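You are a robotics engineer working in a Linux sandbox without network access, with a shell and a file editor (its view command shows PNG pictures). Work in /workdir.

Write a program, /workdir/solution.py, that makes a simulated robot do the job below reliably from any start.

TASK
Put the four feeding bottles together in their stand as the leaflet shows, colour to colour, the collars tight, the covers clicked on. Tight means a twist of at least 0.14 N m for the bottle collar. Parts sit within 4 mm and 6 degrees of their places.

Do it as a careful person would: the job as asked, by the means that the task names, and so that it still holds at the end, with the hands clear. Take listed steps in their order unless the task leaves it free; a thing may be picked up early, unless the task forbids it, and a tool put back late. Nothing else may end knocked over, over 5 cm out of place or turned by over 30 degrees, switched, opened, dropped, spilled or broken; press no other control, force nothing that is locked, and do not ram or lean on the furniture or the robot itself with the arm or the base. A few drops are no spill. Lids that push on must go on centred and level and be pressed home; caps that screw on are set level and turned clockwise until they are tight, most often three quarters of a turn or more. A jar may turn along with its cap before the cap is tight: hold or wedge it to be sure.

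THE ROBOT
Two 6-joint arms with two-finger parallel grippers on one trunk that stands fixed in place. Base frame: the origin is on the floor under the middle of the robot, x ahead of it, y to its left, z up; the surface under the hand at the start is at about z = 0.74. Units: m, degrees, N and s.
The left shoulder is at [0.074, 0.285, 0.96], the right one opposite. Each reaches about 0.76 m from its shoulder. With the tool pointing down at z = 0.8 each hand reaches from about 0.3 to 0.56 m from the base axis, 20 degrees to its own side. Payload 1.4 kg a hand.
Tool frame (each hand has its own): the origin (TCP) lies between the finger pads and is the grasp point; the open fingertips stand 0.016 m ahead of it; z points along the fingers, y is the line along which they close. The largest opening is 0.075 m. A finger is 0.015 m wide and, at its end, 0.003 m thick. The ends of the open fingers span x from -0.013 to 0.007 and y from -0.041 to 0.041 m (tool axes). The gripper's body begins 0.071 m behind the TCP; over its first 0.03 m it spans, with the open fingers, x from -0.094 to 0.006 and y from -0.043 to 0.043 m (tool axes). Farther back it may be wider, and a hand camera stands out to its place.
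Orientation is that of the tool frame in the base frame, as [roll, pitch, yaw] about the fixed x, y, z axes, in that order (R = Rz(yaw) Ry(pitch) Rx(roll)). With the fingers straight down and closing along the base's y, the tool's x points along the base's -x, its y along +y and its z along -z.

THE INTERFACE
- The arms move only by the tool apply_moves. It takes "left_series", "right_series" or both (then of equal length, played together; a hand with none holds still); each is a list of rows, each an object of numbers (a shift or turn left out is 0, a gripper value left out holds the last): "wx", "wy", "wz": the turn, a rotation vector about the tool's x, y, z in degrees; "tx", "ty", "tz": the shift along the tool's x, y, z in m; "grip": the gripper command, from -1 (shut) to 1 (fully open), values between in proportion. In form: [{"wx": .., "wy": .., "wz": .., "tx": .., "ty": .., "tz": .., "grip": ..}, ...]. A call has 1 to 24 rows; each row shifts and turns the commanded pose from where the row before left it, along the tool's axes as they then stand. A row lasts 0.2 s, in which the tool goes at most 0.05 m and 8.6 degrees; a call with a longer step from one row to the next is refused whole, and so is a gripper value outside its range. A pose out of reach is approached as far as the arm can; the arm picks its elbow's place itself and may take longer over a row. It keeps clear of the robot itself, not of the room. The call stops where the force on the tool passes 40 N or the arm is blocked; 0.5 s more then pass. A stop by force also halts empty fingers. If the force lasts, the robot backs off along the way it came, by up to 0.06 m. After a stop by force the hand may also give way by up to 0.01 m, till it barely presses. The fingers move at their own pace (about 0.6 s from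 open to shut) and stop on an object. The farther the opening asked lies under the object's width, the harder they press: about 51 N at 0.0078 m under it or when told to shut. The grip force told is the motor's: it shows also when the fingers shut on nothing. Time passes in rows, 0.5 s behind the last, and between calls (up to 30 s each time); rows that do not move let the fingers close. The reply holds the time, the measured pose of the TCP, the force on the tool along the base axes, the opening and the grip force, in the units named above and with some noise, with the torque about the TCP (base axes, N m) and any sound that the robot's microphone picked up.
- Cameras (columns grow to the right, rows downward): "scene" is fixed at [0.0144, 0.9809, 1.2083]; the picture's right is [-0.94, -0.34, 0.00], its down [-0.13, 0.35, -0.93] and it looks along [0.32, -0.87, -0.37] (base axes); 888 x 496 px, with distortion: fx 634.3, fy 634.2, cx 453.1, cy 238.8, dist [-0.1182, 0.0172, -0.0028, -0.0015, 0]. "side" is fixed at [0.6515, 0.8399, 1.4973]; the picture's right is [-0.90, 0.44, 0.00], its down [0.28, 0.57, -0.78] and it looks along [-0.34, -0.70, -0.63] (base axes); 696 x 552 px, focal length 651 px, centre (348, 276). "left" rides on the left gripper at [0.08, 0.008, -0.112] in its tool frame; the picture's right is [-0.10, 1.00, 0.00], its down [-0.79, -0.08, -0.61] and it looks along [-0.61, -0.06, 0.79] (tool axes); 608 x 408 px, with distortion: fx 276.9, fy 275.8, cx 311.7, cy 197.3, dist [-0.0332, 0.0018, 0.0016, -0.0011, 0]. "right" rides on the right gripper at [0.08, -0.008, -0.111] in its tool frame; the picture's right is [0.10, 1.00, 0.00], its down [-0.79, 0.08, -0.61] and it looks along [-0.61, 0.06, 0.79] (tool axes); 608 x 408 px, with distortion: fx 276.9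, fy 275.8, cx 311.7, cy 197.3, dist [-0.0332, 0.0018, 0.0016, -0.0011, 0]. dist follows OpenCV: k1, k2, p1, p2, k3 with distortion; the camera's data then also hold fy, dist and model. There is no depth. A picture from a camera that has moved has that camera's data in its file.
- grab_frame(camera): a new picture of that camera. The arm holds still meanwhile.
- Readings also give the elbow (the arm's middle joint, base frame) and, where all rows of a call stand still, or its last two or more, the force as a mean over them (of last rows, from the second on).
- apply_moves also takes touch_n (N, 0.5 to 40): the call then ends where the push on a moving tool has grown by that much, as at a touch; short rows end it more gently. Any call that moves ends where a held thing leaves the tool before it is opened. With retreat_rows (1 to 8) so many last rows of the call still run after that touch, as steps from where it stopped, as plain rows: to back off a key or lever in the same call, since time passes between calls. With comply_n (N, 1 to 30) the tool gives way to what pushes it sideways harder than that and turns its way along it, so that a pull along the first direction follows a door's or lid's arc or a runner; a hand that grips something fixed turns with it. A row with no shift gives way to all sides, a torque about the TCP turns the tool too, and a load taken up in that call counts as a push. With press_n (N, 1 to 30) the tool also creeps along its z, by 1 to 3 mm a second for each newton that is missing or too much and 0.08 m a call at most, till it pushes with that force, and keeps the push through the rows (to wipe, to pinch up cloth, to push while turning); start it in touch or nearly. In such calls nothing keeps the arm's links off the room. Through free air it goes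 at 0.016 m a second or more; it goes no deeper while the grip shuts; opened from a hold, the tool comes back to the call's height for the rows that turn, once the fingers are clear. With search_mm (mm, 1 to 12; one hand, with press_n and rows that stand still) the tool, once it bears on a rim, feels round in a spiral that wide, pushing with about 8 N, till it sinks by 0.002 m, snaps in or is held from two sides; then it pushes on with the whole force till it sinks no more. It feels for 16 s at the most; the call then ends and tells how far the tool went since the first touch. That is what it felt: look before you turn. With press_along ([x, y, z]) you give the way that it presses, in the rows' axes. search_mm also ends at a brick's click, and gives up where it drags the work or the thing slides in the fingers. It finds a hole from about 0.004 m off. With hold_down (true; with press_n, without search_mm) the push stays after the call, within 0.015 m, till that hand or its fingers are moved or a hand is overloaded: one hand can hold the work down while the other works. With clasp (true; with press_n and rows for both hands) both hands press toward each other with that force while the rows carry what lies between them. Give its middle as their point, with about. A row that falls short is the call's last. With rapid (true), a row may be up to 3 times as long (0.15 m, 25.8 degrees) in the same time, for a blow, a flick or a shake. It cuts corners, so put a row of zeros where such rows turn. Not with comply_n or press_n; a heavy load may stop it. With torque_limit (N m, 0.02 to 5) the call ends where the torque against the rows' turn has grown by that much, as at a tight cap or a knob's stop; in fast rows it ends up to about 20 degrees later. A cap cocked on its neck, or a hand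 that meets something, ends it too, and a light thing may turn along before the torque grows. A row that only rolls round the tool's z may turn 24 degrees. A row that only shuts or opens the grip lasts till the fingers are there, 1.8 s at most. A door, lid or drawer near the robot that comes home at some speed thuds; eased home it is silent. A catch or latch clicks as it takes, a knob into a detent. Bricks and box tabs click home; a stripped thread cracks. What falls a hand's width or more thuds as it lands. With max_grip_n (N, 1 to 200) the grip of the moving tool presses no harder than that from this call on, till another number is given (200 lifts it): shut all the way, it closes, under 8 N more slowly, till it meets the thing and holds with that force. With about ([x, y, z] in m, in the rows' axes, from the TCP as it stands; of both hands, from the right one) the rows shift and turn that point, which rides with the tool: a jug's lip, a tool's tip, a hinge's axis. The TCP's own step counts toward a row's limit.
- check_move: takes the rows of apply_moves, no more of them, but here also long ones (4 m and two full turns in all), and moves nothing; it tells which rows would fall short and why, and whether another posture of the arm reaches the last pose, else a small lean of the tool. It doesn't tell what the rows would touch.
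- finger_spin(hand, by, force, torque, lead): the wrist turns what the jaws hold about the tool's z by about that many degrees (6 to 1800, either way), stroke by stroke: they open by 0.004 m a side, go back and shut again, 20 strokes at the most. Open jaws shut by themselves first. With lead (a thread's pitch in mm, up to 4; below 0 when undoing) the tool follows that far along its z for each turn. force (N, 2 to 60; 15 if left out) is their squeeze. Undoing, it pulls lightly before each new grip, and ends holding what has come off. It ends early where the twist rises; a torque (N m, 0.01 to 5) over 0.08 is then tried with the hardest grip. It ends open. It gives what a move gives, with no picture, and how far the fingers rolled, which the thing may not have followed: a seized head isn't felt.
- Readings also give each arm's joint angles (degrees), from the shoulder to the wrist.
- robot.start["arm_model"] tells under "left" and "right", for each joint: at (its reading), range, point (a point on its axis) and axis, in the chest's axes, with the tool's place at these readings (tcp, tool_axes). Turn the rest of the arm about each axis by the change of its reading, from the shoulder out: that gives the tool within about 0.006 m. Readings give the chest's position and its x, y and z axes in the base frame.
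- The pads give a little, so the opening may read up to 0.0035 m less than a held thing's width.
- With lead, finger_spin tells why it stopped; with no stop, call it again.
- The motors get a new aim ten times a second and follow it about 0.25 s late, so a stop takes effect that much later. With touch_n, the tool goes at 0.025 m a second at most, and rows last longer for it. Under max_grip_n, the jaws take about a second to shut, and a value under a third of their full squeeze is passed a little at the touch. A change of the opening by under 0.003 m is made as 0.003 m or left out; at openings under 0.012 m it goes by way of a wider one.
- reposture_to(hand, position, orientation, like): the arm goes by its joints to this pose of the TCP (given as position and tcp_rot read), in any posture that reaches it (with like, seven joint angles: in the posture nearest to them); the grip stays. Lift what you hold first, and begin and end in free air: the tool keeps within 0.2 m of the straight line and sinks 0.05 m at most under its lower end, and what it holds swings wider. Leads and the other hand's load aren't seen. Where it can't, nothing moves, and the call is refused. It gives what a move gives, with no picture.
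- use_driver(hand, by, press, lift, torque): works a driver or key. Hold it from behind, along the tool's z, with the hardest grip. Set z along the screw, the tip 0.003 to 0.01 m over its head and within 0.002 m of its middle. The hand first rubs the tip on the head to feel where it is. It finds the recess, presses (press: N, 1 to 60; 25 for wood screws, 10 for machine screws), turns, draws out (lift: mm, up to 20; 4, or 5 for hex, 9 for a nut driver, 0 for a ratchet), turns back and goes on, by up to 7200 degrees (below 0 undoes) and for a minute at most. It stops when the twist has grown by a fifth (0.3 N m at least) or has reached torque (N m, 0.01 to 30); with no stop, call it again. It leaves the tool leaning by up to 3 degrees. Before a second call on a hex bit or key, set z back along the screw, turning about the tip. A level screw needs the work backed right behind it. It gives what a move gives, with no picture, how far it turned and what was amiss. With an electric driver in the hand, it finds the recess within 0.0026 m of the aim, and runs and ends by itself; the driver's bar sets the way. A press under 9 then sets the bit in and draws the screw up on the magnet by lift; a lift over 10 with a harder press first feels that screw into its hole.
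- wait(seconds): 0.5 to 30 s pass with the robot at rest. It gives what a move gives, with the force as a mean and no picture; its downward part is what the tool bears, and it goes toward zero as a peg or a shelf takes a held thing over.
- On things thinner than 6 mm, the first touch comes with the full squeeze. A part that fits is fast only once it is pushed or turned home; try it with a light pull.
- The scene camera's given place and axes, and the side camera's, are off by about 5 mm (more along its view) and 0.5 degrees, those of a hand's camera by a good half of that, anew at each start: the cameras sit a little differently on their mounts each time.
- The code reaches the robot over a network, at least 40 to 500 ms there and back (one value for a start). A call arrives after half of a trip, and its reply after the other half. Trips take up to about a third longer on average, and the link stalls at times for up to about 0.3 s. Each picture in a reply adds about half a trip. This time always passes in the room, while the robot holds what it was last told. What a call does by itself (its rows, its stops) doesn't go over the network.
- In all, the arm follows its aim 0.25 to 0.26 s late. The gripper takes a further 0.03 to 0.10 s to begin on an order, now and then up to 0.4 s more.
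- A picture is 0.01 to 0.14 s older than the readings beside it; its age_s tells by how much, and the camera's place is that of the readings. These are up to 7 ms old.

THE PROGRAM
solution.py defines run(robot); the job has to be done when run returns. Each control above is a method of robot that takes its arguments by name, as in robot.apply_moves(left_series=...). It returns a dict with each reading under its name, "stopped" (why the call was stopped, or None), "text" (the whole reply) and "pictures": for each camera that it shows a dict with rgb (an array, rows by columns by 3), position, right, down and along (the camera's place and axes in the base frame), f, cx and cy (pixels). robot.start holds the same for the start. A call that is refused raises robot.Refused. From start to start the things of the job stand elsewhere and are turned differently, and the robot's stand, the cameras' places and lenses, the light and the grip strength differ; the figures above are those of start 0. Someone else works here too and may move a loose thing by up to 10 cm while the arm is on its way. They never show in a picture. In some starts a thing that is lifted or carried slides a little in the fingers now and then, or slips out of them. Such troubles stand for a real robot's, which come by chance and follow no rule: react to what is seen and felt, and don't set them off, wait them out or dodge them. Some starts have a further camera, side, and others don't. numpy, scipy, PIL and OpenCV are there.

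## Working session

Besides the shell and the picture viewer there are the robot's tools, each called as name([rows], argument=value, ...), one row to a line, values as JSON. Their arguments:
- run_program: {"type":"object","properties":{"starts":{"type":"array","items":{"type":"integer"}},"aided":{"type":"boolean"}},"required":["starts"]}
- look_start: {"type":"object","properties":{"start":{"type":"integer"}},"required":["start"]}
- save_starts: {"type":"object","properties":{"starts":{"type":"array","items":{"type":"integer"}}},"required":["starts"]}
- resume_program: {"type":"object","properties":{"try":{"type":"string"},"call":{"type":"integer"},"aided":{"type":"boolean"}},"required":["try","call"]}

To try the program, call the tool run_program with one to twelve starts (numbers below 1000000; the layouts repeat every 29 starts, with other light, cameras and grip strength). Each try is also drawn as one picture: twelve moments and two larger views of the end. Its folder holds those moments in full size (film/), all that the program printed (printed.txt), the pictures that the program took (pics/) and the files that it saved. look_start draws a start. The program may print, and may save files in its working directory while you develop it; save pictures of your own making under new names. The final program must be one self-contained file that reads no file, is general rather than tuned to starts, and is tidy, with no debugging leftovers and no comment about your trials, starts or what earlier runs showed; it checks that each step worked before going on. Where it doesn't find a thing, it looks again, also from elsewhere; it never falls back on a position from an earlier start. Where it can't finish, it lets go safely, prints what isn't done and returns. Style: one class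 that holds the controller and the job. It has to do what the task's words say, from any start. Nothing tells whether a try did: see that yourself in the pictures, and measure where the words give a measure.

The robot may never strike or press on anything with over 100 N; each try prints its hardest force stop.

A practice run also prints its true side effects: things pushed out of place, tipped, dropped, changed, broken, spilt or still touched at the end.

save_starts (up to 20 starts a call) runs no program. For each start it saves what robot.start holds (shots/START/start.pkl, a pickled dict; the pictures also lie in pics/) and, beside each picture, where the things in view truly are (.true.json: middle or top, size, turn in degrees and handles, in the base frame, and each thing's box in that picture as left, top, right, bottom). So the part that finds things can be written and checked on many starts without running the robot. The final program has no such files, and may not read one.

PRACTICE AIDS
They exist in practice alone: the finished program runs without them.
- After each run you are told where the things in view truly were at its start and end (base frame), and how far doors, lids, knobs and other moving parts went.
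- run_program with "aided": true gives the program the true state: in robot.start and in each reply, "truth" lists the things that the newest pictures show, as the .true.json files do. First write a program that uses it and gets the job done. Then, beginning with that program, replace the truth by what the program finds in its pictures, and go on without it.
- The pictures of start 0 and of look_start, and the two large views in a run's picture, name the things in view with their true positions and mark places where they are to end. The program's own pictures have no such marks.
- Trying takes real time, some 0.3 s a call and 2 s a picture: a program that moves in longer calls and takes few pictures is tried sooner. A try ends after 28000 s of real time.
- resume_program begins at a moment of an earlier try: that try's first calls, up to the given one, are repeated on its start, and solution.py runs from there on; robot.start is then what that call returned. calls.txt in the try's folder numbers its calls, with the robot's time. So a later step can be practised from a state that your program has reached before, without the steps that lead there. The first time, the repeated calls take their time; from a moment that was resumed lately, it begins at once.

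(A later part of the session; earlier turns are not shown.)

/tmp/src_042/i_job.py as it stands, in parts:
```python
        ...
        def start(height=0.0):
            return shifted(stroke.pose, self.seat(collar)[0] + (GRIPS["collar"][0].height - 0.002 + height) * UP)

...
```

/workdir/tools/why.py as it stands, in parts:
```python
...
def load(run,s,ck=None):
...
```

```bash
cd /workdir; cat src/f_survey.py; sed -n 1,330p src/i_job.py
```

```text
    # ------------------------------------------------------------ searching

    def viewpoint(self, hand, target, azimuth, tilt, distance):
        """The tool pose from which the hand's camera has the target just above the fingers."""
        pose = tool_pose(target, azimuth, tilt)
        eye = self.arms[hand].mount[:3, 3] + distance * np.array([-np.sin(18 * DEG), 0, np.cos(18 * DEG)])
        return shifted(pose, -pose[..., :3, :3] @ eye)

    def survey(self):
        """Looks over the whole table with each hand in turn, and then for whatever has not been seen."""
        views = []
        for hand, side in SIDE.items():
            self.park(other_hand(hand))
            for x, y, azimuth, tilt, distance in SURVEY:
                pose = self.viewpoint(hand, [x, side * y, TABLE], side * azimuth, tilt, distance)
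                self.travel(hand, inverse(shifted(pose, -arm_base(hand))))
                view = self.look(hand)
                view.rgb, view.paint = view.rgb.astype(np.uint8), None
                views.append(view)
        if not all(self.search(ring) for ring in self.rings):
            raise RuntimeError("the stand is nowhere to be seen")
        self.find_fixtures(views)
        self.surveyed = True
        for part in self.parts:
            self.search(part)
        feet = np.array([part.foot for part in self.parts if part.known])
        self.work_area = feet.min(0) + 0.04, feet.max(0)

    def find_fixtures(self, views):
        """Places the drying rack and the leaflet, by their pale footprints on a plan of the table."""
        cell = 0.003
        grid = np.stack(np.meshgrid(np.arange(0.1, 0.95, cell), np.arange(-0.6, 0.6, cell), TABLE + PLATE,
                                    indexing="ij"), -1)[:, :, 0]
        plans = {}
        for hand in SIDE:
            total, count = np.zeros(grid.shape), np.full(grid.shape[:2], 1e-3)
            for view in (view for view in views if view.hand == hand):
                self.aim(view)
                pixels, ray = project(view, grid), unit(grid - view.pose[:3, 3])
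                weight = in_sight(view, pixels) * (ray @ view.pose[:3, 2] > 0.5) * ray[..., 2] ** 4
                total, count = total + weight[..., None] * sample(view.rgb, pixels), count + weight
            plans[hand] = total, count
        plan = (sum(total[..., 1] for total, _ in plans.values()) / sum(count for _, count in plans.values()))
        plan[from_box(grid, *self.stand()) < 0.006] = np.median(plan)
        offsets = cell * np.stack(np.meshgrid(*[np.arange(-85, 86)] * 2, 0, indexing="ij"), -1)[:, :, 0]

        def best_place(half, border, open_behind):
            places = []
            for angle in np.arange(-45, 45.1, 1.5) * DEG:
                local = offsets @ turn(2, angle)
                beyond = (np.abs(local[..., 1::-1]) - half).max(-1)
                inside = ramp(beyond, cell / 2, -cell / 2)
                round_it = (1 - inside) * (beyond < border) * (local[..., 0] < (0 if open_behind else 1))
                score = cv2.filter2D(plan, -1, inside / inside.sum() - round_it / round_it.sum())
                places.append((score.max(), angle, np.unravel_index(score.argmax(), score.shape)))
            _, angle, index = max(places)
            return make_pose(grid[index] - PLATE * UP, turn(2, angle))

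        rack, leaflet = best_place(RACK, 0.012, False), best_place(LEAFLET, 0.02, True)
        self.boxes["rack"] = rack, np.array([*RACK[::-1], PLATE])
        self.posts = [("post", foot, UP) for foot in carry(rack, np.outer(np.arange(-1.5, 2), [0, 0.06, 0]))]
        self.boxes["leaflet"] = (leaflet @ make_pose([0.085, 0, 0.12], turn(1, 30 * DEG)),
                                 np.array([0.045, LEAFLET[0] + 0.005, 0.175]))
        on_rack = outside_by(np.abs((grid - rack[:3, 3]) @ rack[:3, :3])[..., 1::-1] - RACK) < -0.004
        for hand, (total, count) in plans.items():
            colour = np.median(total[on_rack] / count[on_rack, None], 0).astype(np.float32)
            self.arms[hand].rack_hue = cv2.cvtColor(colour[None, None], cv2.COLOR_RGB2HSV)[0, 0, 0]

    def stand(self):
        """The stand's plate as a box, its y along the rings."""
        feet = np.array([ring.foot for ring in self.rings])
        along = np.linalg.svd(feet - feet.mean(0))[2][0]
        return (make_pose(feet.mean(0), turn(2, np.arctan2(along[0], -along[1]))),
                np.array([*STAND[::-1], PLATE]))

    def fixtures(self):
        return [*self.boxes.values()] + ([self.stand()] if self.surveyed else [])

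    def inspect(self, point, distance):
        """Looks at a point from a free place in plain sight of it, a different one each time."""
        azimuths, tilts = np.meshgrid(np.arange(0, 360, 15), [-65, -55, 10, 20, 30, 40])
        choices = []
        for hand in SIDE:
            poses = self.viewpoint(hand, point, azimuths.ravel(), tilts.ravel(), distance)
            cost = self.costs(hand, poses, 0.02 * UP, self.gap(hand)) + self.random.uniform(0, 2, len(poses))
            q = self.solve(hand, poses)
            cost += 0.5 * norm(q - self.joints(hand)) + 5 * (self.headroom(hand, q) < 0)
            sight = unit((poses @ self.arms[hand].mount)[:, :3, 3] - point)
            for eye in self.eyes[-3:]:
                cost += 3 * (norm(sight - unit(eye - point)) < 0.45)
            for part in self.parts:
                if not part.lost and not part.hand and norm((part.foot - point)[:2]) > 0.03:
                    cost += 3 * np.isfinite(ray_hits(part.kind, part.foot, part.axis, point, sight))
            choices.append((cost.min(), hand, poses[cost.argmin()]))
        cost, hand, pose = min(choices, key=lambda choice: choice[0])
        if np.isfinite(cost):
            self.park(other_hand(hand))
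            self.travel(hand, self.solve(hand, pose))
            self.look(hand)

    def search(self, part):
        """Looks for a lost part, from where it last was outwards. Returns whether its place is known."""
        def middle():
            return part.foot + part.axis * PAINTED_MIDDLE[part.kind]

        if part.sightings < -1 and part.kind != "vent":  # an odd pose seen in passing may have been a wobble
            part.known, part.lost = False, True
        spots = np.array([[x, y, TABLE + 0.03] for x in (0.27, 0.44, 0.61) for y in np.arange(-0.56, 0.6, 0.16)])
        if part.foot.any():
            spots = [middle()] * 3 + list(spots[np.argsort(norm(spots - middle()))])
        for spot in spots:
            if part.lost:
                self.inspect(spot, 0.3)
            for _ in range(6):
                if not part.lost and part.sightings < 0:  # a late find has to hold from other sides, too
                    self.inspect(middle(), 0.25)
            part.lost |= part.sightings < 0
        return not part.lost

    def find_stand(self):
        """Looks for the stand, with all that sits in it, if it has been moved. Returns whether its place is known."""
        for tried in range(10):
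            if not self.stand_lost:
                break
            state, cov, middle = self.state.copy(), self.cov.copy(), self.stand()[0][:3, 3]
            self.doubt([*filter(self.in_stand, self.parts)], [0.04, 0.04, 0], [0, 0, 0.12], middle)
            for ring in self.rings:
                self.doubt([ring, *self.stack(ring)], [0.002, 0.002, 0], 0)
            self.inspect(middle + 0.05 * UP, 0.36 + 0.02 * (tried % 4))
            if self.stand_lost:
                self.state[:], self.cov = state, cov
        return not self.stand_lost

    # ------------------------------------------------------------ screwing and pressing

    def wedged(self, poses, ring, leans):
        """Poses that go along with a bottle as it is leant in its ring by these rotation vectors."""
        lift = 0.02 * np.sin(np.minimum(norm(leans), 7 * DEG))
        return shifted(swung(poses, self.stack(ring)[0].foot + 0.016 * UP, leans), np.multiply.outer(lift, UP))

    def bearing_costs(self, hand, poses, way, gap, point, force, skip=()):
        """The costs of poses in which a point of the tool is to push, as the wrist gives way to that."""
        give = np.abs(yielding(self.solve(hand, poses), point, force)[..., 3:]).max(-1) / DEG
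        strain = (give / 7) ** 2 + np.select([give < 10, give < 12.5], [0, TIGHT_SPOT], np.inf)
        return self.costs(hand, poses, way, gap, skip) + strain

    def side_pushes(self, ring, size):
        """Level pushes of that size, each with a cost. They go more along the stand than across, not to tip it."""
        pose = self.stand()[0]
        inward = pose[:3, 1] * np.sign(pose[:3, 1] @ (pose[:3, 3] - ring.foot))
        ways = [(0, 0), (180, 0.3), (45, 1), (-45, 1), (135, 1.2), (-135, 1.2)] if size else [(0, 0)]
        return [(size * turn(2, angle * DEG) @ inward, cost) for angle, cost in ways]

    def choose_stroke(self, collar, force, push, longest):
        """The best clockwise stroke round a collar, bearing down with that force or less and pushing it aside."""
        grip, best = GRIPS["collar"][0], Record(cost=np.inf)
        centre = self.seat(collar)[0] + grip.height * UP
        tilts = np.arange(-55, 56, 5) * DEG
        poses = poses_round(centre, UP, tilts, PINCH)
        for down, penalty in ((force, 0), (0.85 * force, 3), (0.7 * force, 6)):
            for hand in SIDE if best.cost > penalty + 5 else []:
                upright = self.bearing_costs(hand, poses, 0.04 * UP, 0.06, PINCH, -down * UP) + np.c_[tilts] ** 2
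                for side, cost in self.side_pushes(collar.ring, push):
                    cost, lean = cost + upright + penalty, WEDGE * np.cross(UP, unit(side))
                    if push and cost.min() + 2.5 < best.cost:
                        cost += self.bearing_costs(hand, self.wedged(poses, collar.ring, lean), 0 * UP, grip.width,
                                                   PINCH, side - down * UP, self.stack(collar.ring)) / 2
                    worst = cost
                    for steps in range(1, round(longest / SPINS[1]) + 1):
                        worst = np.maximum(worst, np.roll(cost, steps, 1))
                        total = worst.min() + 2.5 * longest / SPINS[steps]
                        if steps > 1 and total < best.cost:
                            pose = shifted(poses.reshape(-1, 4, 4)[worst.argmin()], -centre)
                            best = Record(cost=total, hand=hand, force=down, push=side, lean=lean, pose=pose,
                                          angle=SPINS[steps])
        if not np.isfinite(best.cost):
            raise RuntimeError("no hand can turn it")
        return best

    def turn_collar(self, collar, stroke, start):
        """Grips the collar, turns it through one stroke and lets go. It is tight if it stops the wrist twice."""
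        hand, centre = stroke.hand, carry(start, PINCH[None])[0]

        def sweep(first, last, rows, **options):
            """Moves between two states: the angle turned, the share of the bottle's lean, and the push."""
            angle, share, force = np.linspace(first, last, rows + 1)[1:].T
            poses = self.wedged(swung(start, centre, -np.c_[angle] * UP), collar.ring, np.c_[share] * stroke.lean)
            return self.bear(hand, poses, PINCH, force, np.c_[share] * stroke.push / stroke.force - UP, **options)

        self.set_gap(hand, 0, 40)
        if abs(self.gap(hand) - GRIPS["collar"][0].width) > 0.005:
            raise RuntimeError("the fingers have missed it")
        sweep((0, 0, 0), (0, 0, stroke.force), 5)
        wedge, angle, stops = stroke.lean.any(), 0.0, 0
        if wedge:
            sweep((0, 0, stroke.force), (0, 1, stroke.force), 6)
        while True:
            rows = int((stroke.angle - angle) / ((3.3 if wedge else 7) * DEG)) + 1
            stop = sweep((angle, 1, stroke.force), (stroke.angle, 1, stroke.force), rows, torque_limit=TIGHT_TORQUE)
            turned = (start[:3, :3] @ self.tool(hand)[:3, :3].T @ rotation(stroke.lean))[:2, 0]
            angle = (np.arctan2(turned[1], turned[0]) + 1) % (2 * np.pi) - 1
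            stops += "torque" in str(stop)
            if stops == 2 or "torque" not in str(stop) or angle > stroke.angle - 5 * DEG:
                break
            sweep((angle, 1, 0), (angle, 1, stroke.force), 5)
        force = 0 if stop else stroke.force
        if wedge:
            sweep((angle, 1, force), (angle, 0, force), 4)
        sweep((angle, 0, force), (angle, 0, 0), 4 if force else 1)
        self.set_gap(hand, 0.06)
        back = np.linspace(angle, 0, 2 + int(abs(angle) / (7.5 * DEG)))
        self.go(hand, self.solve(hand, swung(start, centre, -np.c_[back] * UP)))
        return stops == 2

    def screw(self, collar, stroke, angle):
        """Turns a collar stroke by stroke till it is tight, by that angle at most. Returns whether it is tight."""
        hand, stack = stroke.hand, self.stack(collar.ring)

        def start(height=0.0):
            return shifted(stroke.pose, self.seat(collar)[0] + (GRIPS["collar"][0].height - 0.002 + height) * UP)

        self.park(other_hand(hand))
        self.set_gap(hand, 0.06)
        if norm(self.miss(hand, start())[0]) > 0.005 or self.miss(hand, start())[1] > 3 * DEG:
            self.travel(hand, self.solve(hand, start(0.04)))
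            self.look(hand)
            self.settle(hand, start(0.03), 0.002)
            self.glide(hand, start(0.002), 0.012)
        tight = False
        while angle > 0 and not tight:
            self.settle(hand, start(), 0.0015)
            tight, angle = self.turn_collar(collar, stroke, start()), angle - stroke.angle
            self.unsettle(collar.ring, 1 + stroke.lean.any())
            self.doubt([collar], [0, 0, 0.0015], 0.01)
            self.look(hand)
        self.rise(hand, 0.04)
        return tight

    def tighten(self, collar):
        """Runs the collar down with the bottle pushed on the stand, then wedges the bottle in its ring to finish."""
        self.screw(collar, self.choose_stroke(collar, 11, 0, 210 * DEG), 560 * DEG)
        if not any(self.screw(collar, self.choose_stroke(collar, 15, push, 70 * DEG), 200 * DEG) for push in (4, 5.5)):
            raise RuntimeError("it does not come tight")
        bottle = self.stack(collar.ring)[0]
        self.tie(collar, bottle, TIGHT_SEAT, [0.0005, 0.0005, 0.003], 0.04)
        self.verify(collar, fresh=True)
        if (collar.foot - bottle.foot)[2] > TIGHT_SEAT + 0.0025:
            raise RuntimeError("it has not gone down its thread")

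    def click(self, cover):
        """Presses a cover home with the shut fingertips."""
        bottle = self.stack(cover.ring)[0]

        def top():
            return bottle.foot + (HANDLING["cover"].seat + PROFILES["cover"][-1, 1]) * bottle.axis

        tilts, choices = np.arange(-55, 56, 2.5) * DEG, []
        for hand in SIDE:
            for slant in (0, 0.07, 0.14):  # a push that slants outwards spares the wrist of a stretched arm
                out = slant * unit((top() - arm_base(hand)) * [1, 1, 0])
                poses = poses_round(-0.045 * out, UP, tilts, FINGERTIP)
                cost = self.bearing_costs(hand, shifted(poses, top()), 0.04 * UP, 0, FINGERTIP, 20 * (out - UP),
                                          [cover])
                cost += 1.5 * np.c_[tilts] ** 2 + 6 * slant + self.random.uniform(0, cover.setbacks // 2)
                choices.append((cost.min(), hand, out - UP, poses.reshape(-1, 4, 4)[cost.argmin()]))
        cost, hand, way, pose = min(choices, key=lambda choice: choice[0])
        if not np.isfinite(cost):
            raise RuntimeError("no hand can press it")
        self.park(other_hand(hand))
        self.set_gap(hand, 0, 20)
        self.travel(hand, self.solve(hand, shifted(pose, top() + 0.04 * UP)))
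        self.look(hand)
        self.settle(hand, shifted(pose, top() + 0.008 * UP), 0.0015)
        self.glide(hand, shifted(pose, top()), 0.004)
        for before, force in ((0, 12), (12, 24), (24, 32)):
            stopped = self.bear(hand, shifted(pose, top()), FINGERTIP, np.linspace(before, force, 5)[1:], way)
            if stopped or "snap" in self.heard:
                break
        cover.done = "snap" in self.heard
        self.bear(hand, shifted(pose, top()), FINGERTIP, np.linspace(0 if stopped else force, 0, 6)[1:], way)
        self.rise(hand, 0.04)
        self.set_gap(hand, 0.06)
        self.unsettle(cover.ring)
        if "snap" not in self.heard:
            self.verify(cover, fresh=True)
            raise RuntimeError("it has not clicked")
        self.look(hand)

    # ------------------------------------------------------------ the job

    def seat(self, part):
        """Where a part's foot and axis belong."""
        if part.kind == "bottle":
            return part.ring.foot + PLATE * UP, UP
        bottle = self.stack(part.ring)[0]
        return bottle.foot + HANDLING[part.kind].seat * bottle.axis, bottle.axis.copy()

    def off_seat(self, part):
        """How far a part is from its seat, and by what angle."""
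        foot, axis = self.seat(part)
        return norm(part.foot - foot + HANDLING[part.kind].rim * (part.axis - axis)), angle_between(part.axis, axis)

    @staticmethod
    def apart(part, point):
        """How far a part's axis passes from a point, seen from above."""
        heights = np.linspace(0, PROFILES[part.kind][-1, 1], 7)
        return norm((part.foot + np.outer(heights, part.axis) - point)[:, :2]).min()

    def unsettle(self, ring, scale=1):
        """Allows for what a touch may have done to a bottle in its ring, and to the stand."""
        standing = [part for part in self.parts if self.in_stand(part)]
        self.doubt(standing, scale * np.array([0.0005, 0.0005, 0]), [0, 0, 0.004 * scale], ring.foot)
        if self.stack(ring):
            self.doubt(self.stack(ring), [0.001, 0.001, 0], 0.003)

    def expect_seated(self, part):
        """Takes a part to be on its seat, till a look tells otherwise."""
        self.unsettle(part.ring)
        if part.kind == "bottle":
            self.tie(part, part.ring, PLATE, [0.0015, 0.0015, 0.0003], 0.012)
        else:
            self.tie(part, self.stack(part.ring)[0], HANDLING[part.kind].seat, 0.0015,
                     0.015 if part.kind == "cover" else 0.035)
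        part.known, part.lost, part.fitted = True, False, True

    def verify(self, part, fresh=False):
        """Makes sure that a fitted part shows on its seat. If not, it and those above it count as loose."""
        how = HANDLING[part.kind]
        for tried in range(4):
            if fresh or tried:
                self.inspect(part.foot + GRIPS[part.kind][0].height * part.axis, 0.2)
            shift, angle = self.off_seat(part)
            seen = (part.match > 0.45 or tried > 1 and part.filled > 0.75) and part.share > 0.15
            if seen and shift < 0.005 and angle < 8 * DEG:
                return
            self.doubt([part], 0.002 * tried, 0.08 * tried, part.foot + how.rim * part.axis)
        for other in self.stack(part.ring):
            if other.index[0] >= part.index[0]:
                other.fitted = other.done = False
        part.lost = not seen
        raise RuntimeError(f"the {part.kind} does not sit in its place")

    def make_way(self, others):
        """Takes the first of these parts that a hand can get at to a free spot. Returns whether there was one."""
        for other in others:
            plan = self.plan(other, aside=True)
            if np.isfinite(plan.cost):
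                self.pick(other, plan)
                self.lay_down(other, plan.spot)
                return True
        return False

    def bring(self, part):
        """Takes a part to its seat, or a step nearer to it. Returns whether it is there."""
        shift, angle = self.off_seat(part)
        if shift > 0.004 or angle > 7 * DEG:
            loose = [other for other in self.parts[4:] if other is not part and not (other.lost or other.fitted)]
            if self.make_way(other for other in loose if self.apart(other, part.ring.foot) < 0.03 or (
                    part.kind == "bottle" != other.kind and not part.setbacks // 3 and self.walled_in(other))):
                return False
            plan = self.plan(part)
            if plan.cost > TIGHT_SPOT and self.make_way(
                    other for other in loose if self.in_the_way(other, part, plan.cost)):
                return False
            if not np.isfinite(plan.cost):
                raise RuntimeError("no hand can get it to its place")
            part.failed.append(plan)  # unless it works
            self.pick(part, plan)
            if plan.spot:
                self.lay_down(part, plan.spot)
                part.failed.pop()
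                return False
            self.put(part, lambda: self.seat(part), HANDLING[part.kind].pauses)
            self.expect_seated(part)
            self.rise(plan.hand, 0.045)
            self.look(plan.hand)
        part.fitted = True
        self.verify(part)
        return True

    def advance(self, part):
        """Does the next thing that a part needs."""
        self.heard = ""
        if not part.known and self.apart(part, part.ring.foot) < 0.015:  # it has slipped out right over its seat
            self.expect_seated(part)
            self.verify(part, fresh=True)
        for other in self.parts[4:]:
            if other.setbacks < MOST_SETBACKS and not self.search(other):
                other.setbacks += 3
        if part.lost or not self.find_stand():
            raise RuntimeError("it, or the stand, is nowhere to be seen")
        if not part.fitted and not self.bring(part):
            part.setbacks += 0.5
            return
        if part.kind == "collar":
            self.verify(self.stack(part.ring)[2])
            self.tighten(part)
        elif part.kind == "cover":
            self.click(part)
        part.done = True

    def next_part(self):
        """Of the parts whose turn it is by the leaflet, the one in hand or else the one that is easiest to take."""
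        for level, kind in enumerate(HANDLING):
            due = [part for part in self.parts if part.kind == kind and not part.done and part.setbacks < MOST_SETBACKS
                   and sum(below.done for below in self.stack(part.ring)) == level]
            due = [part for part in due if part.setbacks // 3 == min(other.setbacks for other in due) // 3]
            if len(due) > 1:
                return min(due, key=lambda part: 0 if part.setbacks or part.fitted or part.lost else min(
                    self.grasps(hand, part, GRIPS[kind][0])[1].min() for hand in SIDE))
            if due:
                return due[0]
        return None

    def share_out(self):
        """Gives each part its ring: by colour, and the vents and teats in their order from right to left."""
        for kind in HANDLING:
            parts, rings = [part for part in self.parts if part.kind == kind], self.rings
            if parts[0].paint == parts[1].paint:
                parts, rings = (sorted(things, key=lambda thing: thing.foot[1]) for things in (parts, rings))
            for part, ring in zip(parts, rings):
                part.ring = ring

    def work(self):
        while self.knocks < MOST_KNOCKS and (part := self.next_part()):
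            try:
                self.advance(part)
            except (RuntimeError, self.robot.Refused) as trouble:
                print(f"The {part.kind} for the {part.ring.paint} ring: {trouble}.")
                part.setbacks += 1
                self.recover()

    def finish(self):
        """Lets go of everything, takes the hands clear, and tells what is not done."""
        for hand in SIDE:
            try:
                self.let_go(hand)
                self.park(hand)
            except (RuntimeError, self.robot.Refused) as trouble:
                print(f"The {hand} hand is not parked: {trouble}.")
        left = [f"a {part.paint} {part.kind}" for part in self.parts[4:] if not part.done]
        print("Not done: " + ", ".join(left) + "." if left else "All four bottles are put together.")

    def run(self):
        try:
            self.survey()
            self.share_out()
            self.work()
        except (RuntimeError, self.robot.Refused) as trouble:
            print(f"Stopped: {trouble}.")
        self.finish()


def run(robot):
    BottleJob(robot).run()
```

```bash
cd /workdir; cat tools/full.py | head -80; cat tools/build.sh; cat tools/why.py; cat tools/ends.py; ls runs | tail -30
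```

```text
import sys;sys.path.insert(0,'/workdir/lib')
from dev import *
def run(robot):
    J=Dev(robot)
    guarded(J,J.run);J.log('END t %.0f cpu %.0f pics %d calls %d'%(J.robot.t,time.process_time(),J.npic,J.robot.n),'not done',[J.nm(p) for p in J.parts[4:] if not p.done])
#!/bin/bash
cat /workdir/src/[a-z]_*.py > /workdir/lib/job.py
"""why.py run start name : why a part can't be picked (after the earlier kinds are fitted)"""
import sys;sys.path.insert(0,'/workdir/lib');sys.path.insert(0,'/workdir/tools')
from dev import *
os.chdir('/tmp')
def load(run,s,ck=None):
    class Rb: start=pickle.load(open('/workdir/shots/%d/start.pkl'%(s%29),'rb'));Refused=KeyError
    J=Dev(Rb());J.keep=0;J.log=lambda *a:None
    f=f'/workdir/runs/{run}_start{s}/ck_{ck}.pkl' if ck else sorted(glob.glob(f'/workdir/runs/{run}_start{s}/ck_*.pkl'),key=os.path.getmtime)[0]
    J.unpack(pickle.load(open(f,'rb')));J.surveyed=True
    if J.work_area is None: feet=np.array([p.foot for p in J.parts if p.known]);J.work_area=feet.min(0)+.04,feet.max(0)
    if J.parts[4].ring is None or not ck:
        J.share_out()
        for p in J.parts: p.setbacks=0
    return J
def limiter(J,hand,q,gap,skip=()):
    c,r=J.balls(hand,q[None],gap);c=c[0];R={'table':c[:,2]-TABLE+.003}
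    for n,(kind,foot,axis) in [(J.nm(p),(p.kind,p.foot,p.axis)) for p in J.parts if p.known and not any(p is o for o in skip)]+[('post%d'%i,p) for i,p in enumerate(J.posts)]:
        o=c-foot;al=o@axis;out=norm(o-al[:,None]*axis)
        R[n]=np.min([outside_by(np.stack([out-ra,np.maximum(s-al,al-e)],-1)) for ra,s,e in HULLS[kind]],0)
    for n,b in {**J.boxes,'stand':J.stand()}.items(): R[n]=from_box(c,*b)
    n=min(R,key=lambda n:(R[n]-r).min());return n,(R[n]-r).argmin()
def why(J,hand,poses,ways,gap,skip=()):
    P=poses.reshape(-1,4,4);W=np.broadcast_to(ways,poses.shape[:-2]+(3,)).reshape(-1,3);ok=P[:,2,2]<.2;P=P[ok];W=W[ok]
    q=J.solve(hand,shifted(P[:,None],np.array([[0],[.2],[.55],[1]])*W[:,None]));m=np.minimum(q-JOINT_LOW,JOINT_HIGH-q)
    m0=m[:,0].min(1);mm=m.min((1,2));i=mm.argmax()
    o='  %s at-grip ok %d, with way %d (best margin %.0f joint %d)'%(hand,(m0>1.5*DEG).sum(),(mm>1.5*DEG).sum(),mm[i]/DEG,m[i].min(0).argmin())
    ok=mm>1.5*DEG
    if ok.any():
        room=np.array([J.clearance(hand,q[ok,k],parked(other_hand(hand)),gap,skip=skip) for k in range(4)]);i=room.min(0).argmax();k=room[:,i].argmin()
        o+=' best room %.1f at stage %d %s z %s'%(room[k,i]*1e3,k,limiter(J,hand,q[ok][i,k],gap,skip),P[ok][i,:3,2])
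    print(o)
def whypart(J,p):
    print(J.nm(p),p.foot*1e3,p.axis,'ring',p.ring.foot*1e3)
    for g in GRIPS[p.kind]:
        print(' grip',g.height);poses=poses_round(p.foot+g.height*p.axis,p.axis,LEANS,PINCH+[0,0,g.short])
        for h in SIDE: why(J,h,poses,-STANDOFF*poses[...,:3,2],g.opening)
    g=GRIPS[p.kind][0];print(' fit');poses=poses_round(J.seat(p)[0]+g.height*UP,UP,LEANS,PINCH)
    for h in SIDE: why(J,h,poses,HANDLING[p.kind].pauses[0]*UP,g.opening,[p])
if __name__=='__main__':
    J=load(sys.argv[1],int(sys.argv[2]))
    while p:=J.next_part():
        if p.lost: p.setbacks=99;continue
        seat=J.seat(p)[0]
        if J.plan(p,seat).cost==np.inf: whypart(J,p)
        J.set_part(p,seat,UP,.001,.01);p.fitted=p.done=True
"""ends.py run : the last film frame of each try, cut round the stand"""
import sys,glob,cv2,numpy as np
ims=[]
for d in sorted(glob.glob('/workdir/runs/%s_start*'%sys.argv[1])):
    a=cv2.imread(sorted(glob.glob(d+'/film/*.png'))[-1]);h,w=a.shape[:2]
    hsv=cv2.cvtColor(a,cv2.COLOR_BGR2HSV);m=((hsv[...,0]>155)&(hsv[...,0]<174)&(hsv[...,1]>110)&(hsv[...,2]>70)).astype(np.uint8)
    n,_,st,c=cv2.connectedComponentsWithStats(cv2.morphologyEx(m,cv2.MORPH_CLOSE,np.ones((9,9))));x,y=c[1+st[1:,4].argmax()].astype(int)
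    x=np.clip(x+25,110,w-110);y=np.clip(y-15,100,h-100)
    b=cv2.resize(a[y-100:y+100,x-110:x+110],(440,400),interpolation=cv2.INTER_CUBIC);cv2.putText(b,d.split('start')[1],(5,22),0,.8,(0,255,255),2);ims.append(b)
while len(ims)%4: ims.append(0*ims[0])
cv2.imwrite('/workdir/v/a.jpg',np.vstack([np.hstack(ims[i:i+4]) for i in range(0,len(ims),4)]))
039_start109
039_start110
039_start111
039_start124
040_start103
040_start109
040_start112
040_start113
040_start124
040_start87
040_start88
040_start89
040_start93
040_start94
040_start98
040_start99
041_start2
042_start114
042_start115
042_start116
042_start117
042_start118
042_start119
042_start120
042_start121
042_start122
042_start123
042_start125
042_start126
043_start114
```

save_starts(starts=[114,109,70,54,94,98,99,103,112,113,124,87,88,89,93])

```text
shots/114: start.pkl, pics/000_scene.true.json, pics/000_right.true.json, pics/000_left.true.json, pics/000_side.true.json
shots/109: start.pkl, pics/000_scene.true.json, pics/000_right.true.json, pics/000_left.true.json, pics/000_side.true.json
shots/70: start.pkl, pics/000_scene.true.json, pics/000_right.true.json, pics/000_left.true.json, pics/000_side.true.json
shots/54: start.pkl, pics/000_scene.true.json, pics/000_right.true.json, pics/000_left.true.json, pics/000_side.true.json
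shots/94: start.pkl, pics/000_scene.true.json, pics/000_right.true.json, pics/000_left.true.json, pics/000_side.true.json
shots/98: start.pkl, pics/000_scene.true.json, pics/000_right.true.json, pics/000_left.true.json, pics/000_side.true.json
shots/99: start.pkl, pics/000_scene.true.json, pics/000_right.true.json, pics/000_left.true.json, pics/000_side.true.json
shots/103: start.pkl, pics/000_scene.true.json, pics/000_right.true.json, pics/000_left.true.json, pics/000_side.true.json
shots/112: start.pkl, pics/000_scene.true.json, pics/000_right.true.json, pics/000_left.true.json, pics/000_side.true.json
shots/113: start.pkl, pics/000_scene.true.json, pics/000_right.true.json, pics/000_left.true.json, pics/000_side.true.json
shots/124: start.pkl, pics/000_scene.true.json, pics/000_right.true.json, pics/000_left.true.json, pics/000_side.true.json
shots/87: start.pkl, pics/000_scene.true.json, pics/000_right.true.json, pics/000_left.true.json, pics/000_side.true.json
shots/88: start.pkl, pics/000_scene.true.json, pics/000_right.true.json, pics/000_left.true.json, pics/000_side.true.json
shots/89: start.pkl, pics/000_scene.true.json, pics/000_right.true.json, pics/000_left.true.json, pics/000_side.true.json
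shots/93: start.pkl, pics/000_scene.true.json, pics/000_right.true.json, pics/000_left.true.json, pics/000_side.true.json
```

```bash
cd /workdir; cat > /tmp/t1.py <<'E'
import pickle,numpy as np,cv2,os
C=pickle.load(open('/tmp/cast.pkl','rb'))
def hue(c):
    h=cv2.cvtColor(np.float32(c)[None,None],cv2.COLOR_RGB2HSV)[0,0];return h[0]-360*(h[0]>180),h[1],h[2]
seen=set()
for (d,cam),v in sorted(C.items(),key=lambda kv:hue(np.median(kv[1][:,:3],0))[0]):
    s=d.split('start')[1]
    if (s,cam) in seen: continue
    seen.add((s,cam))
    f=f'shots/{s}/start.pkl'
    if not os.path.exists(f): continue
    a=np.asarray(pickle.load(open(f,'rb'))['pictures'][cam]['rgb'])
    b=cv2.blur(a.astype(np.float32),(5,5))
    print(s,cam,'survey %.1f %.2f %.0f'%hue(np.median(v[:,:3],0)),'| top %.1f %.2f %.0f'%hue(np.median(b[:170].reshape(-1,3),0)),'| all %.1f %.2f %.0f'%hue(np.median(b.reshape(-1,3),0)), '| per pic',np.round([hue(x[:3])[0] for x in v]).astype(int))
E
python3 /tmp/t1.py
```

```text
98 left survey -14.7 0.15 55 | top 15.3 0.11 88 | all -4.0 0.09 76 | per pic [-137 -168  -72    2   93  147   27   19   23   20   16 -155]
99 left survey 9.6 0.33 56 | top 17.4 0.31 78 | all 4.3 0.22 75 | per pic [21 -2 26 -8 13 11 24 17 20 17 21 -6]
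17 right survey 13.5 0.17 87 | top 13.2 0.15 98 | all -8.4 0.10 90 | per pic [ -3 -17  31  18  26  30  23  27  -2  13  32   9]
98 right survey 17.6 0.23 68 | top 14.7 0.20 83 | all 0.3 0.12 73 | per pic [16  7 27 20 26 31 25 22 21 11 24 14]
99 right survey 18.4 0.34 68 | top 14.4 0.27 73 | all 4.6 0.20 67 | per pic [13 18 17 11 21 26 19 13 12  9 13 21]
11 left survey 18.5 0.38 69 | top 22.3 0.37 92 | all 19.4 0.33 84 | per pic [14 28 12 20 29 34 26 23 24 23 22 28]
94 left survey 18.7 0.31 79 | top 21.9 0.28 108 | all 15.2 0.19 97 | per pic [ 6 29 18 17 26 32 23 21 23 20 22 27]
5 left survey 20.3 0.29 88 | top 15.5 0.27 109 | all 7.4 0.21 100 | per pic [ 4 14  9 -6 19 27 19 14 23 14 13 19]
21 right survey 20.6 0.28 81 | top 18.0 0.25 105 | all 19.0 0.25 97 | per pic [25 26 26 17 28 29 25 23 20 10 24 27]
113 left survey 20.7 0.49 61 | top 23.2 0.43 80 | all 20.8 0.41 76 | per pic [23 15 27 14 22 21 24 24 24 23 25 14]
5 right survey 20.8 0.26 88 | top 17.7 0.30 95 | all 9.9 0.25 91 | per pic [10  9 19 21 18 20 21 22 12 20 26 10]
8 right survey 21.2 0.39 63 | top 24.0 0.31 79 | all 18.1 0.32 73 | per pic [21 21 26 19 25 29 23 25 19 11 27 20]
16 right survey 22.2 0.34 79 | top 23.7 0.31 91 | all 16.8 0.25 81 | per pic [23 20 29 22 25 27 24 26 21 14 29 22]
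113 right survey 22.3 0.52 68 | top 22.0 0.46 89 | all 19.0 0.43 82 | per pic [21 23 20 22 25 28 23 23 20 24 22 25]
26 left survey 22.7 0.50 59 | top 24.6 0.43 86 | all 21.5 0.39 82 | per pic [32 14 28 19 22 24 26 26 27 25 27 14]
87 right survey 22.8 0.40 45 | top 22.5 0.40 42 | all 17.0 0.33 40 | per pic [18 25 23 23 26 26 22 23 16 19 24 26]
8 left survey 22.8 0.36 58 | top 17.7 0.32 70 | all 14.5 0.29 65 | per pic [ 8 37 21 13 25 23 21 21 16 19 21 37]
25 left survey 23.0 0.47 78 | top 22.6 0.41 106 | all 19.9 0.36 100 | per pic [20 25 22 19 27 29 24 22 23 23 25 26]
25 right survey 23.7 0.45 71 | top 24.9 0.44 86 | all 21.7 0.41 82 | per pic [21 22 24 25 25 26 25 24 23 24 23 25]
16 left survey 23.7 0.32 60 | top 24.0 0.31 77 | all 12.1 0.20 72 | per pic [13 40 17 19 30 23 24 21 24 22 23 35]
87 left survey 24.0 0.39 63 | top 20.2 0.37 67 | all 15.4 0.27 65 | per pic [14 20 26 19 23 23 23 23 22 20 22 22]
94 right survey 24.0 0.31 86 | top 21.2 0.26 104 | all 14.4 0.21 98 | per pic [18 22 28 25 25 23 27 26 22 20 30 21]
93 right survey 24.1 0.46 76 | top 24.6 0.48 75 | all 20.5 0.43 72 | per pic [21 27 25 24 25 26 25 25 28 22 25 23]
0 right survey 24.5 0.45 88 | top 25.4 0.45 87 | all 22.9 0.40 85 | per pic [22 26 25 26 28 28 25 26 21 23 26 27]
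7 left survey 24.8 0.37 71 | top 24.2 0.29 95 | all 19.3 0.22 84 | per pic [11 28 15 17 27 31 23 22 23 20 23 27]
9 right survey 24.9 0.45 69 | top 26.8 0.41 77 | all 22.4 0.38 72 | per pic [24 22 26 26 26 28 28 28 29 26 26 23]
21 left survey 25.0 0.26 89 | top 20.5 0.23 116 | all 15.4 0.17 109 | per pic [22 30 45 -7 29 29 26 26 26 13 29 36]
103 right survey 25.0 0.52 62 | top 24.6 0.47 71 | all 21.9 0.46 66 | per pic [26 23 29 23 26 26 27 27 24 21 28 24]
9 left survey 25.2 0.44 68 | top 25.4 0.40 79 | all 22.3 0.35 73 | per pic [18 32 16 27 28 30 26 25 26 29 25 31]
28 right survey 25.2 0.43 76 | top 22.4 0.42 68 | all 20.5 0.42 65 | per pic [24 28 25 24 28 28 25 25 22 22 26 28]
7 right survey 25.3 0.34 74 | top 23.5 0.30 84 | all 16.8 0.26 77 | per pic [17 21 32 25 25 23 29 27 23 22 30 21]
22 left survey 25.4 0.43 82 | top 22.2 0.39 106 | all 21.3 0.32 96 | per pic [20 34 10 21 27 32 24 21 24 24 23 34]
13 right survey 25.6 0.55 76 | top 23.6 0.50 81 | all 23.3 0.52 77 | per pic [27 28 26 26 28 29 27 25 24 24 26 29]
2 left survey 26.0 0.39 71 | top 23.9 0.36 82 | all 21.4 0.34 73 | per pic [21 31 11 17 28 34 25 26 23 25 29 36]
1 right survey 26.3 0.42 58 | top 26.9 0.37 76 | all 25.6 0.35 70 | per pic [26 25 31 25 28 32 27 30 25 27 31 26]
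112 right survey 26.4 0.49 63 | top 23.9 0.41 78 | all 20.4 0.36 75 | per pic [24 25 26 27 27 27 26 26 23 26 25 26]
15 right survey 26.5 0.50 76 | top 22.8 0.40 84 | all 21.8 0.42 78 | per pic [24 27 26 23 27 27 24 26 24 21 27 27]
20 left survey 26.6 0.42 80 | top 24.6 0.38 94 | all 24.3 0.36 88 | per pic [30 34 31 12 31 31 26 26 27 24 27 33]
0 left survey 26.7 0.47 88 | top 24.9 0.43 98 | all 22.4 0.36 93 | per pic [24 25 30 26 28 28 27 26 25 25 27 27]
15 left survey 26.9 0.42 77 | top 27.7 0.34 98 | all 25.4 0.33 88 | per pic [30 29 32  9 31 34 26 27 22 29 25 32]
10 right survey 27.3 0.49 77 | top 27.8 0.42 85 | all 25.0 0.40 80 | per pic [27 28 27 28 29 29 28 28 25 28 28 28]
112 left survey 27.3 0.46 62 | top 26.5 0.38 83 | all 24.2 0.33 79 | per pic [22 29 26 22 32 34 28 26 28 28 29 31]
23 left survey 27.5 0.54 59 | top 27.0 0.42 81 | all 21.8 0.33 77 | per pic [27 32 32 23 30 29 27 28 24 26 27 34]
93 left survey 27.5 0.41 68 | top 29.3 0.37 81 | all 27.2 0.31 76 | per pic [18 27 17 25 27 22 28 26 27 27 28 -2]
22 right survey 27.7 0.34 73 | top 25.8 0.24 93 | all 25.0 0.23 85 | per pic [33 23 36 28 31 34 30 33 26 25 32 29]
3 left survey 27.8 0.56 70 | top 24.8 0.49 82 | all 23.0 0.43 77 | per pic [28 30 21 24 29 29 29 26 26 26 27 31]
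24 left survey 27.8 0.34 91 | top 23.5 0.34 95 | all 18.4 0.34 84 | per pic [19 29 22 12 28 30 26 30 23 24 27 32]
12 left survey 27.8 0.47 69 | top 27.8 0.43 74 | all 24.3 0.37 71 | per pic [31 21 36 19 27 25 31 28 29 28 32 22]
24 right survey 27.9 0.40 73 | top 22.7 0.32 77 | all 18.9 0.31 73 | per pic [29 22 34 23 28 29 27 26 23 21 28 26]
124 right survey 27.9 0.40 71 | top 26.2 0.37 75 | all 23.4 0.35 72 | per pic [28 27 31 26 30 36 28 29 24 19 31 27]
2 right survey 28.0 0.39 71 | top 20.8 0.26 87 | all 23.4 0.30 77 | per pic [27 27 29 27 32 35 30 28 23 24 31 26]
88 left survey 28.0 0.41 76 | top 26.8 0.45 85 | all 25.5 0.43 81 | per pic [25 30 27 27 32 34 29 28 29 28 29 31]
19 left survey 28.2 0.43 62 | top 28.9 0.43 88 | all 26.2 0.34 82 | per pic [30 37 31 24 33 35 31 29 28 31 28 44]
88 right survey 28.3 0.50 72 | top 26.7 0.46 89 | all 26.2 0.45 82 | per pic [28 26 31 27 28 31 28 30 27 27 28 27]
89 left survey 28.5 0.49 71 | top 25.4 0.41 95 | all 22.3 0.39 86 | per pic [23 32 18 21 30 36 28 27 26 27 29 36]
23 right survey 28.6 0.54 66 | top 25.2 0.50 71 | all 24.0 0.48 69 | per pic [29 28 29 23 29 29 27 28 24 20 29 29]
6 left survey 28.6 0.52 71 | top 30.7 0.49 85 | all 29.5 0.45 80 | per pic [25 30 23 28 29 27 30 28 29 29 30 20]
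12 right survey 28.8 0.49 65 | top 26.2 0.47 64 | all 24.0 0.42 61 | per pic [26 29 28 25 29 33 29 26 26 26 27 31]
6 right survey 28.8 0.54 78 | top 27.1 0.55 78 | all 25.0 0.52 74 | per pic [26 30 27 26 27 28 27 27 30 25 28 27]
28 left survey 28.9 0.42 77 | top 24.2 0.37 89 | all 22.9 0.35 78 | per pic [32 28 43  6 29 32 27 29 25 22 27 33]
103 left survey 29.0 0.53 61 | top 27.2 0.54 61 | all 24.9 0.44 57 | per pic [25 32 27 25 31 28 28 26 27 28 28 31]
1 left survey 29.0 0.39 67 | top 24.8 0.32 83 | all 20.9 0.28 80 | per pic [21 31 21 25 35 37 29 26 28 27 28 28]
54 right survey 29.1 0.54 82 | top 29.1 0.53 83 | all 27.9 0.50 80 | per pic [27 29 29 29 29 30 29 29 28 28 28 29]
124 left survey 29.1 0.44 71 | top 25.2 0.39 95 | all 22.6 0.34 91 | per pic [21 37 26 24 32 29 25 26 23 26 25 40]
54 left survey 29.2 0.51 86 | top 27.7 0.46 111 | all 26.5 0.42 105 | per pic [26 30 28 27 32 32 29 28 28 30 30 31]
89 right survey 29.2 0.48 79 | top 25.4 0.40 88 | all 22.9 0.39 79 | per pic [27 27 29 28 31 34 30 29 25 28 33 27]
4 left survey 29.6 0.52 65 | top 25.0 0.44 92 | all 23.4 0.43 84 | per pic [29 22 38 24 26 26 32 29 29 24 30 16]
70 left survey 29.7 0.52 77 | top 29.3 0.48 96 | all 27.9 0.45 91 | per pic [31 26 36 25 29 29 32 30 32 30 34 28]
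17 left survey 30.0 0.28 73 | top 22.9 0.23 117 | all 17.0 0.18 111 | per pic [ -3  37 -93  21  35  26  25  24  24  24  25  42]
13 left survey 30.1 0.53 75 | top 24.1 0.47 88 | all 24.1 0.48 83 | per pic [32 29 34 20 29 34 29 26 25 22 27 35]
20 right survey 30.1 0.44 81 | top 27.1 0.40 85 | all 25.0 0.39 82 | per pic [28 27 28 26 29 29 26 27 23 28 30 31]
70 right survey 30.2 0.59 70 | top 28.9 0.58 73 | all 28.1 0.54 70 | per pic [29 31 30 28 31 34 31 29 29 29 29 31]
14 right survey 30.3 0.41 109 | top 27.9 0.38 107 | all 27.4 0.38 102 | per pic [28 29 29 29 31 32 31 30 27 33 28 31]
26 right survey 30.9 0.42 63 | top 29.7 0.35 76 | all 23.8 0.29 72 | per pic [27 30 28 29 33 41 30 30 26 31 31 32]
11 right survey 31.0 0.30 64 | top 25.9 0.26 79 | all 21.3 0.19 72 | per pic [40 22 39 31 34 38 34 31 28 27 31 27]
114 left survey 31.3 0.57 64 | top 29.9 0.52 76 | all 28.4 0.46 69 | per pic [29 36 30 28 32 32 30 30 31 31 31 37]
114 right survey 31.6 0.54 70 | top 31.1 0.49 87 | all 29.3 0.46 82 | per pic [34 31 33 32 34 34 32 33 28 31 33 33]
19 right survey 31.6 0.49 69 | top 29.4 0.46 80 | all 27.4 0.43 75 | per pic [31 29 32 31 32 34 31 31 27 31 31 32]
109 right survey 31.8 0.59 65 | top 29.5 0.51 74 | all 28.9 0.51 72 | per pic [32 29 34 31 32 33 32 32 29 30 32 31]
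18 left survey 31.8 0.32 91 | top 24.2 0.29 119 | all 21.8 0.24 109 | per pic [25 36 15 13 32 34 27 28 28 24 29 39]
27 left survey 31.9 0.59 59 | top 28.5 0.50 79 | all 26.5 0.43 75 | per pic [28 39 28 26 33 33 30 30 29 31 30 38]
109 left survey 32.1 0.54 69 | top 29.0 0.47 80 | all 26.2 0.40 76 | per pic [28 37 22 27 33 36 30 28 29 30 29 38]
4 right survey 32.2 0.48 70 | top 27.8 0.40 72 | all 27.6 0.41 68 | per pic [27 33 28 29 31 33 30 28 29 30 27 33]
27 right survey 32.3 0.54 77 | top 29.7 0.46 80 | all 27.5 0.42 75 | per pic [30 29 31 30 32 33 31 32 21 28 32 31]
14 left survey 32.3 0.46 88 | top 26.2 0.38 114 | all 24.9 0.32 110 | per pic [33 33 33 28 31 35 30 30 31 30 30 33]
3 right survey 32.9 0.44 69 | top 28.9 0.38 83 | all 28.8 0.41 75 | per pic [34 32 32 29 31 33 31 29 29 31 28 34]
18 right survey 33.6 0.35 69 | top 27.2 0.24 87 | all 28.7 0.26 81 | per pic [31 23 35 30 32 34 30 30 27 28 30 29]
10 left survey 42.0 0.28 70 | top 31.6 0.23 87 | all 32.5 0.21 77 | per pic [42 38 44 14 41 50 35 36 32 34 34 44]
```

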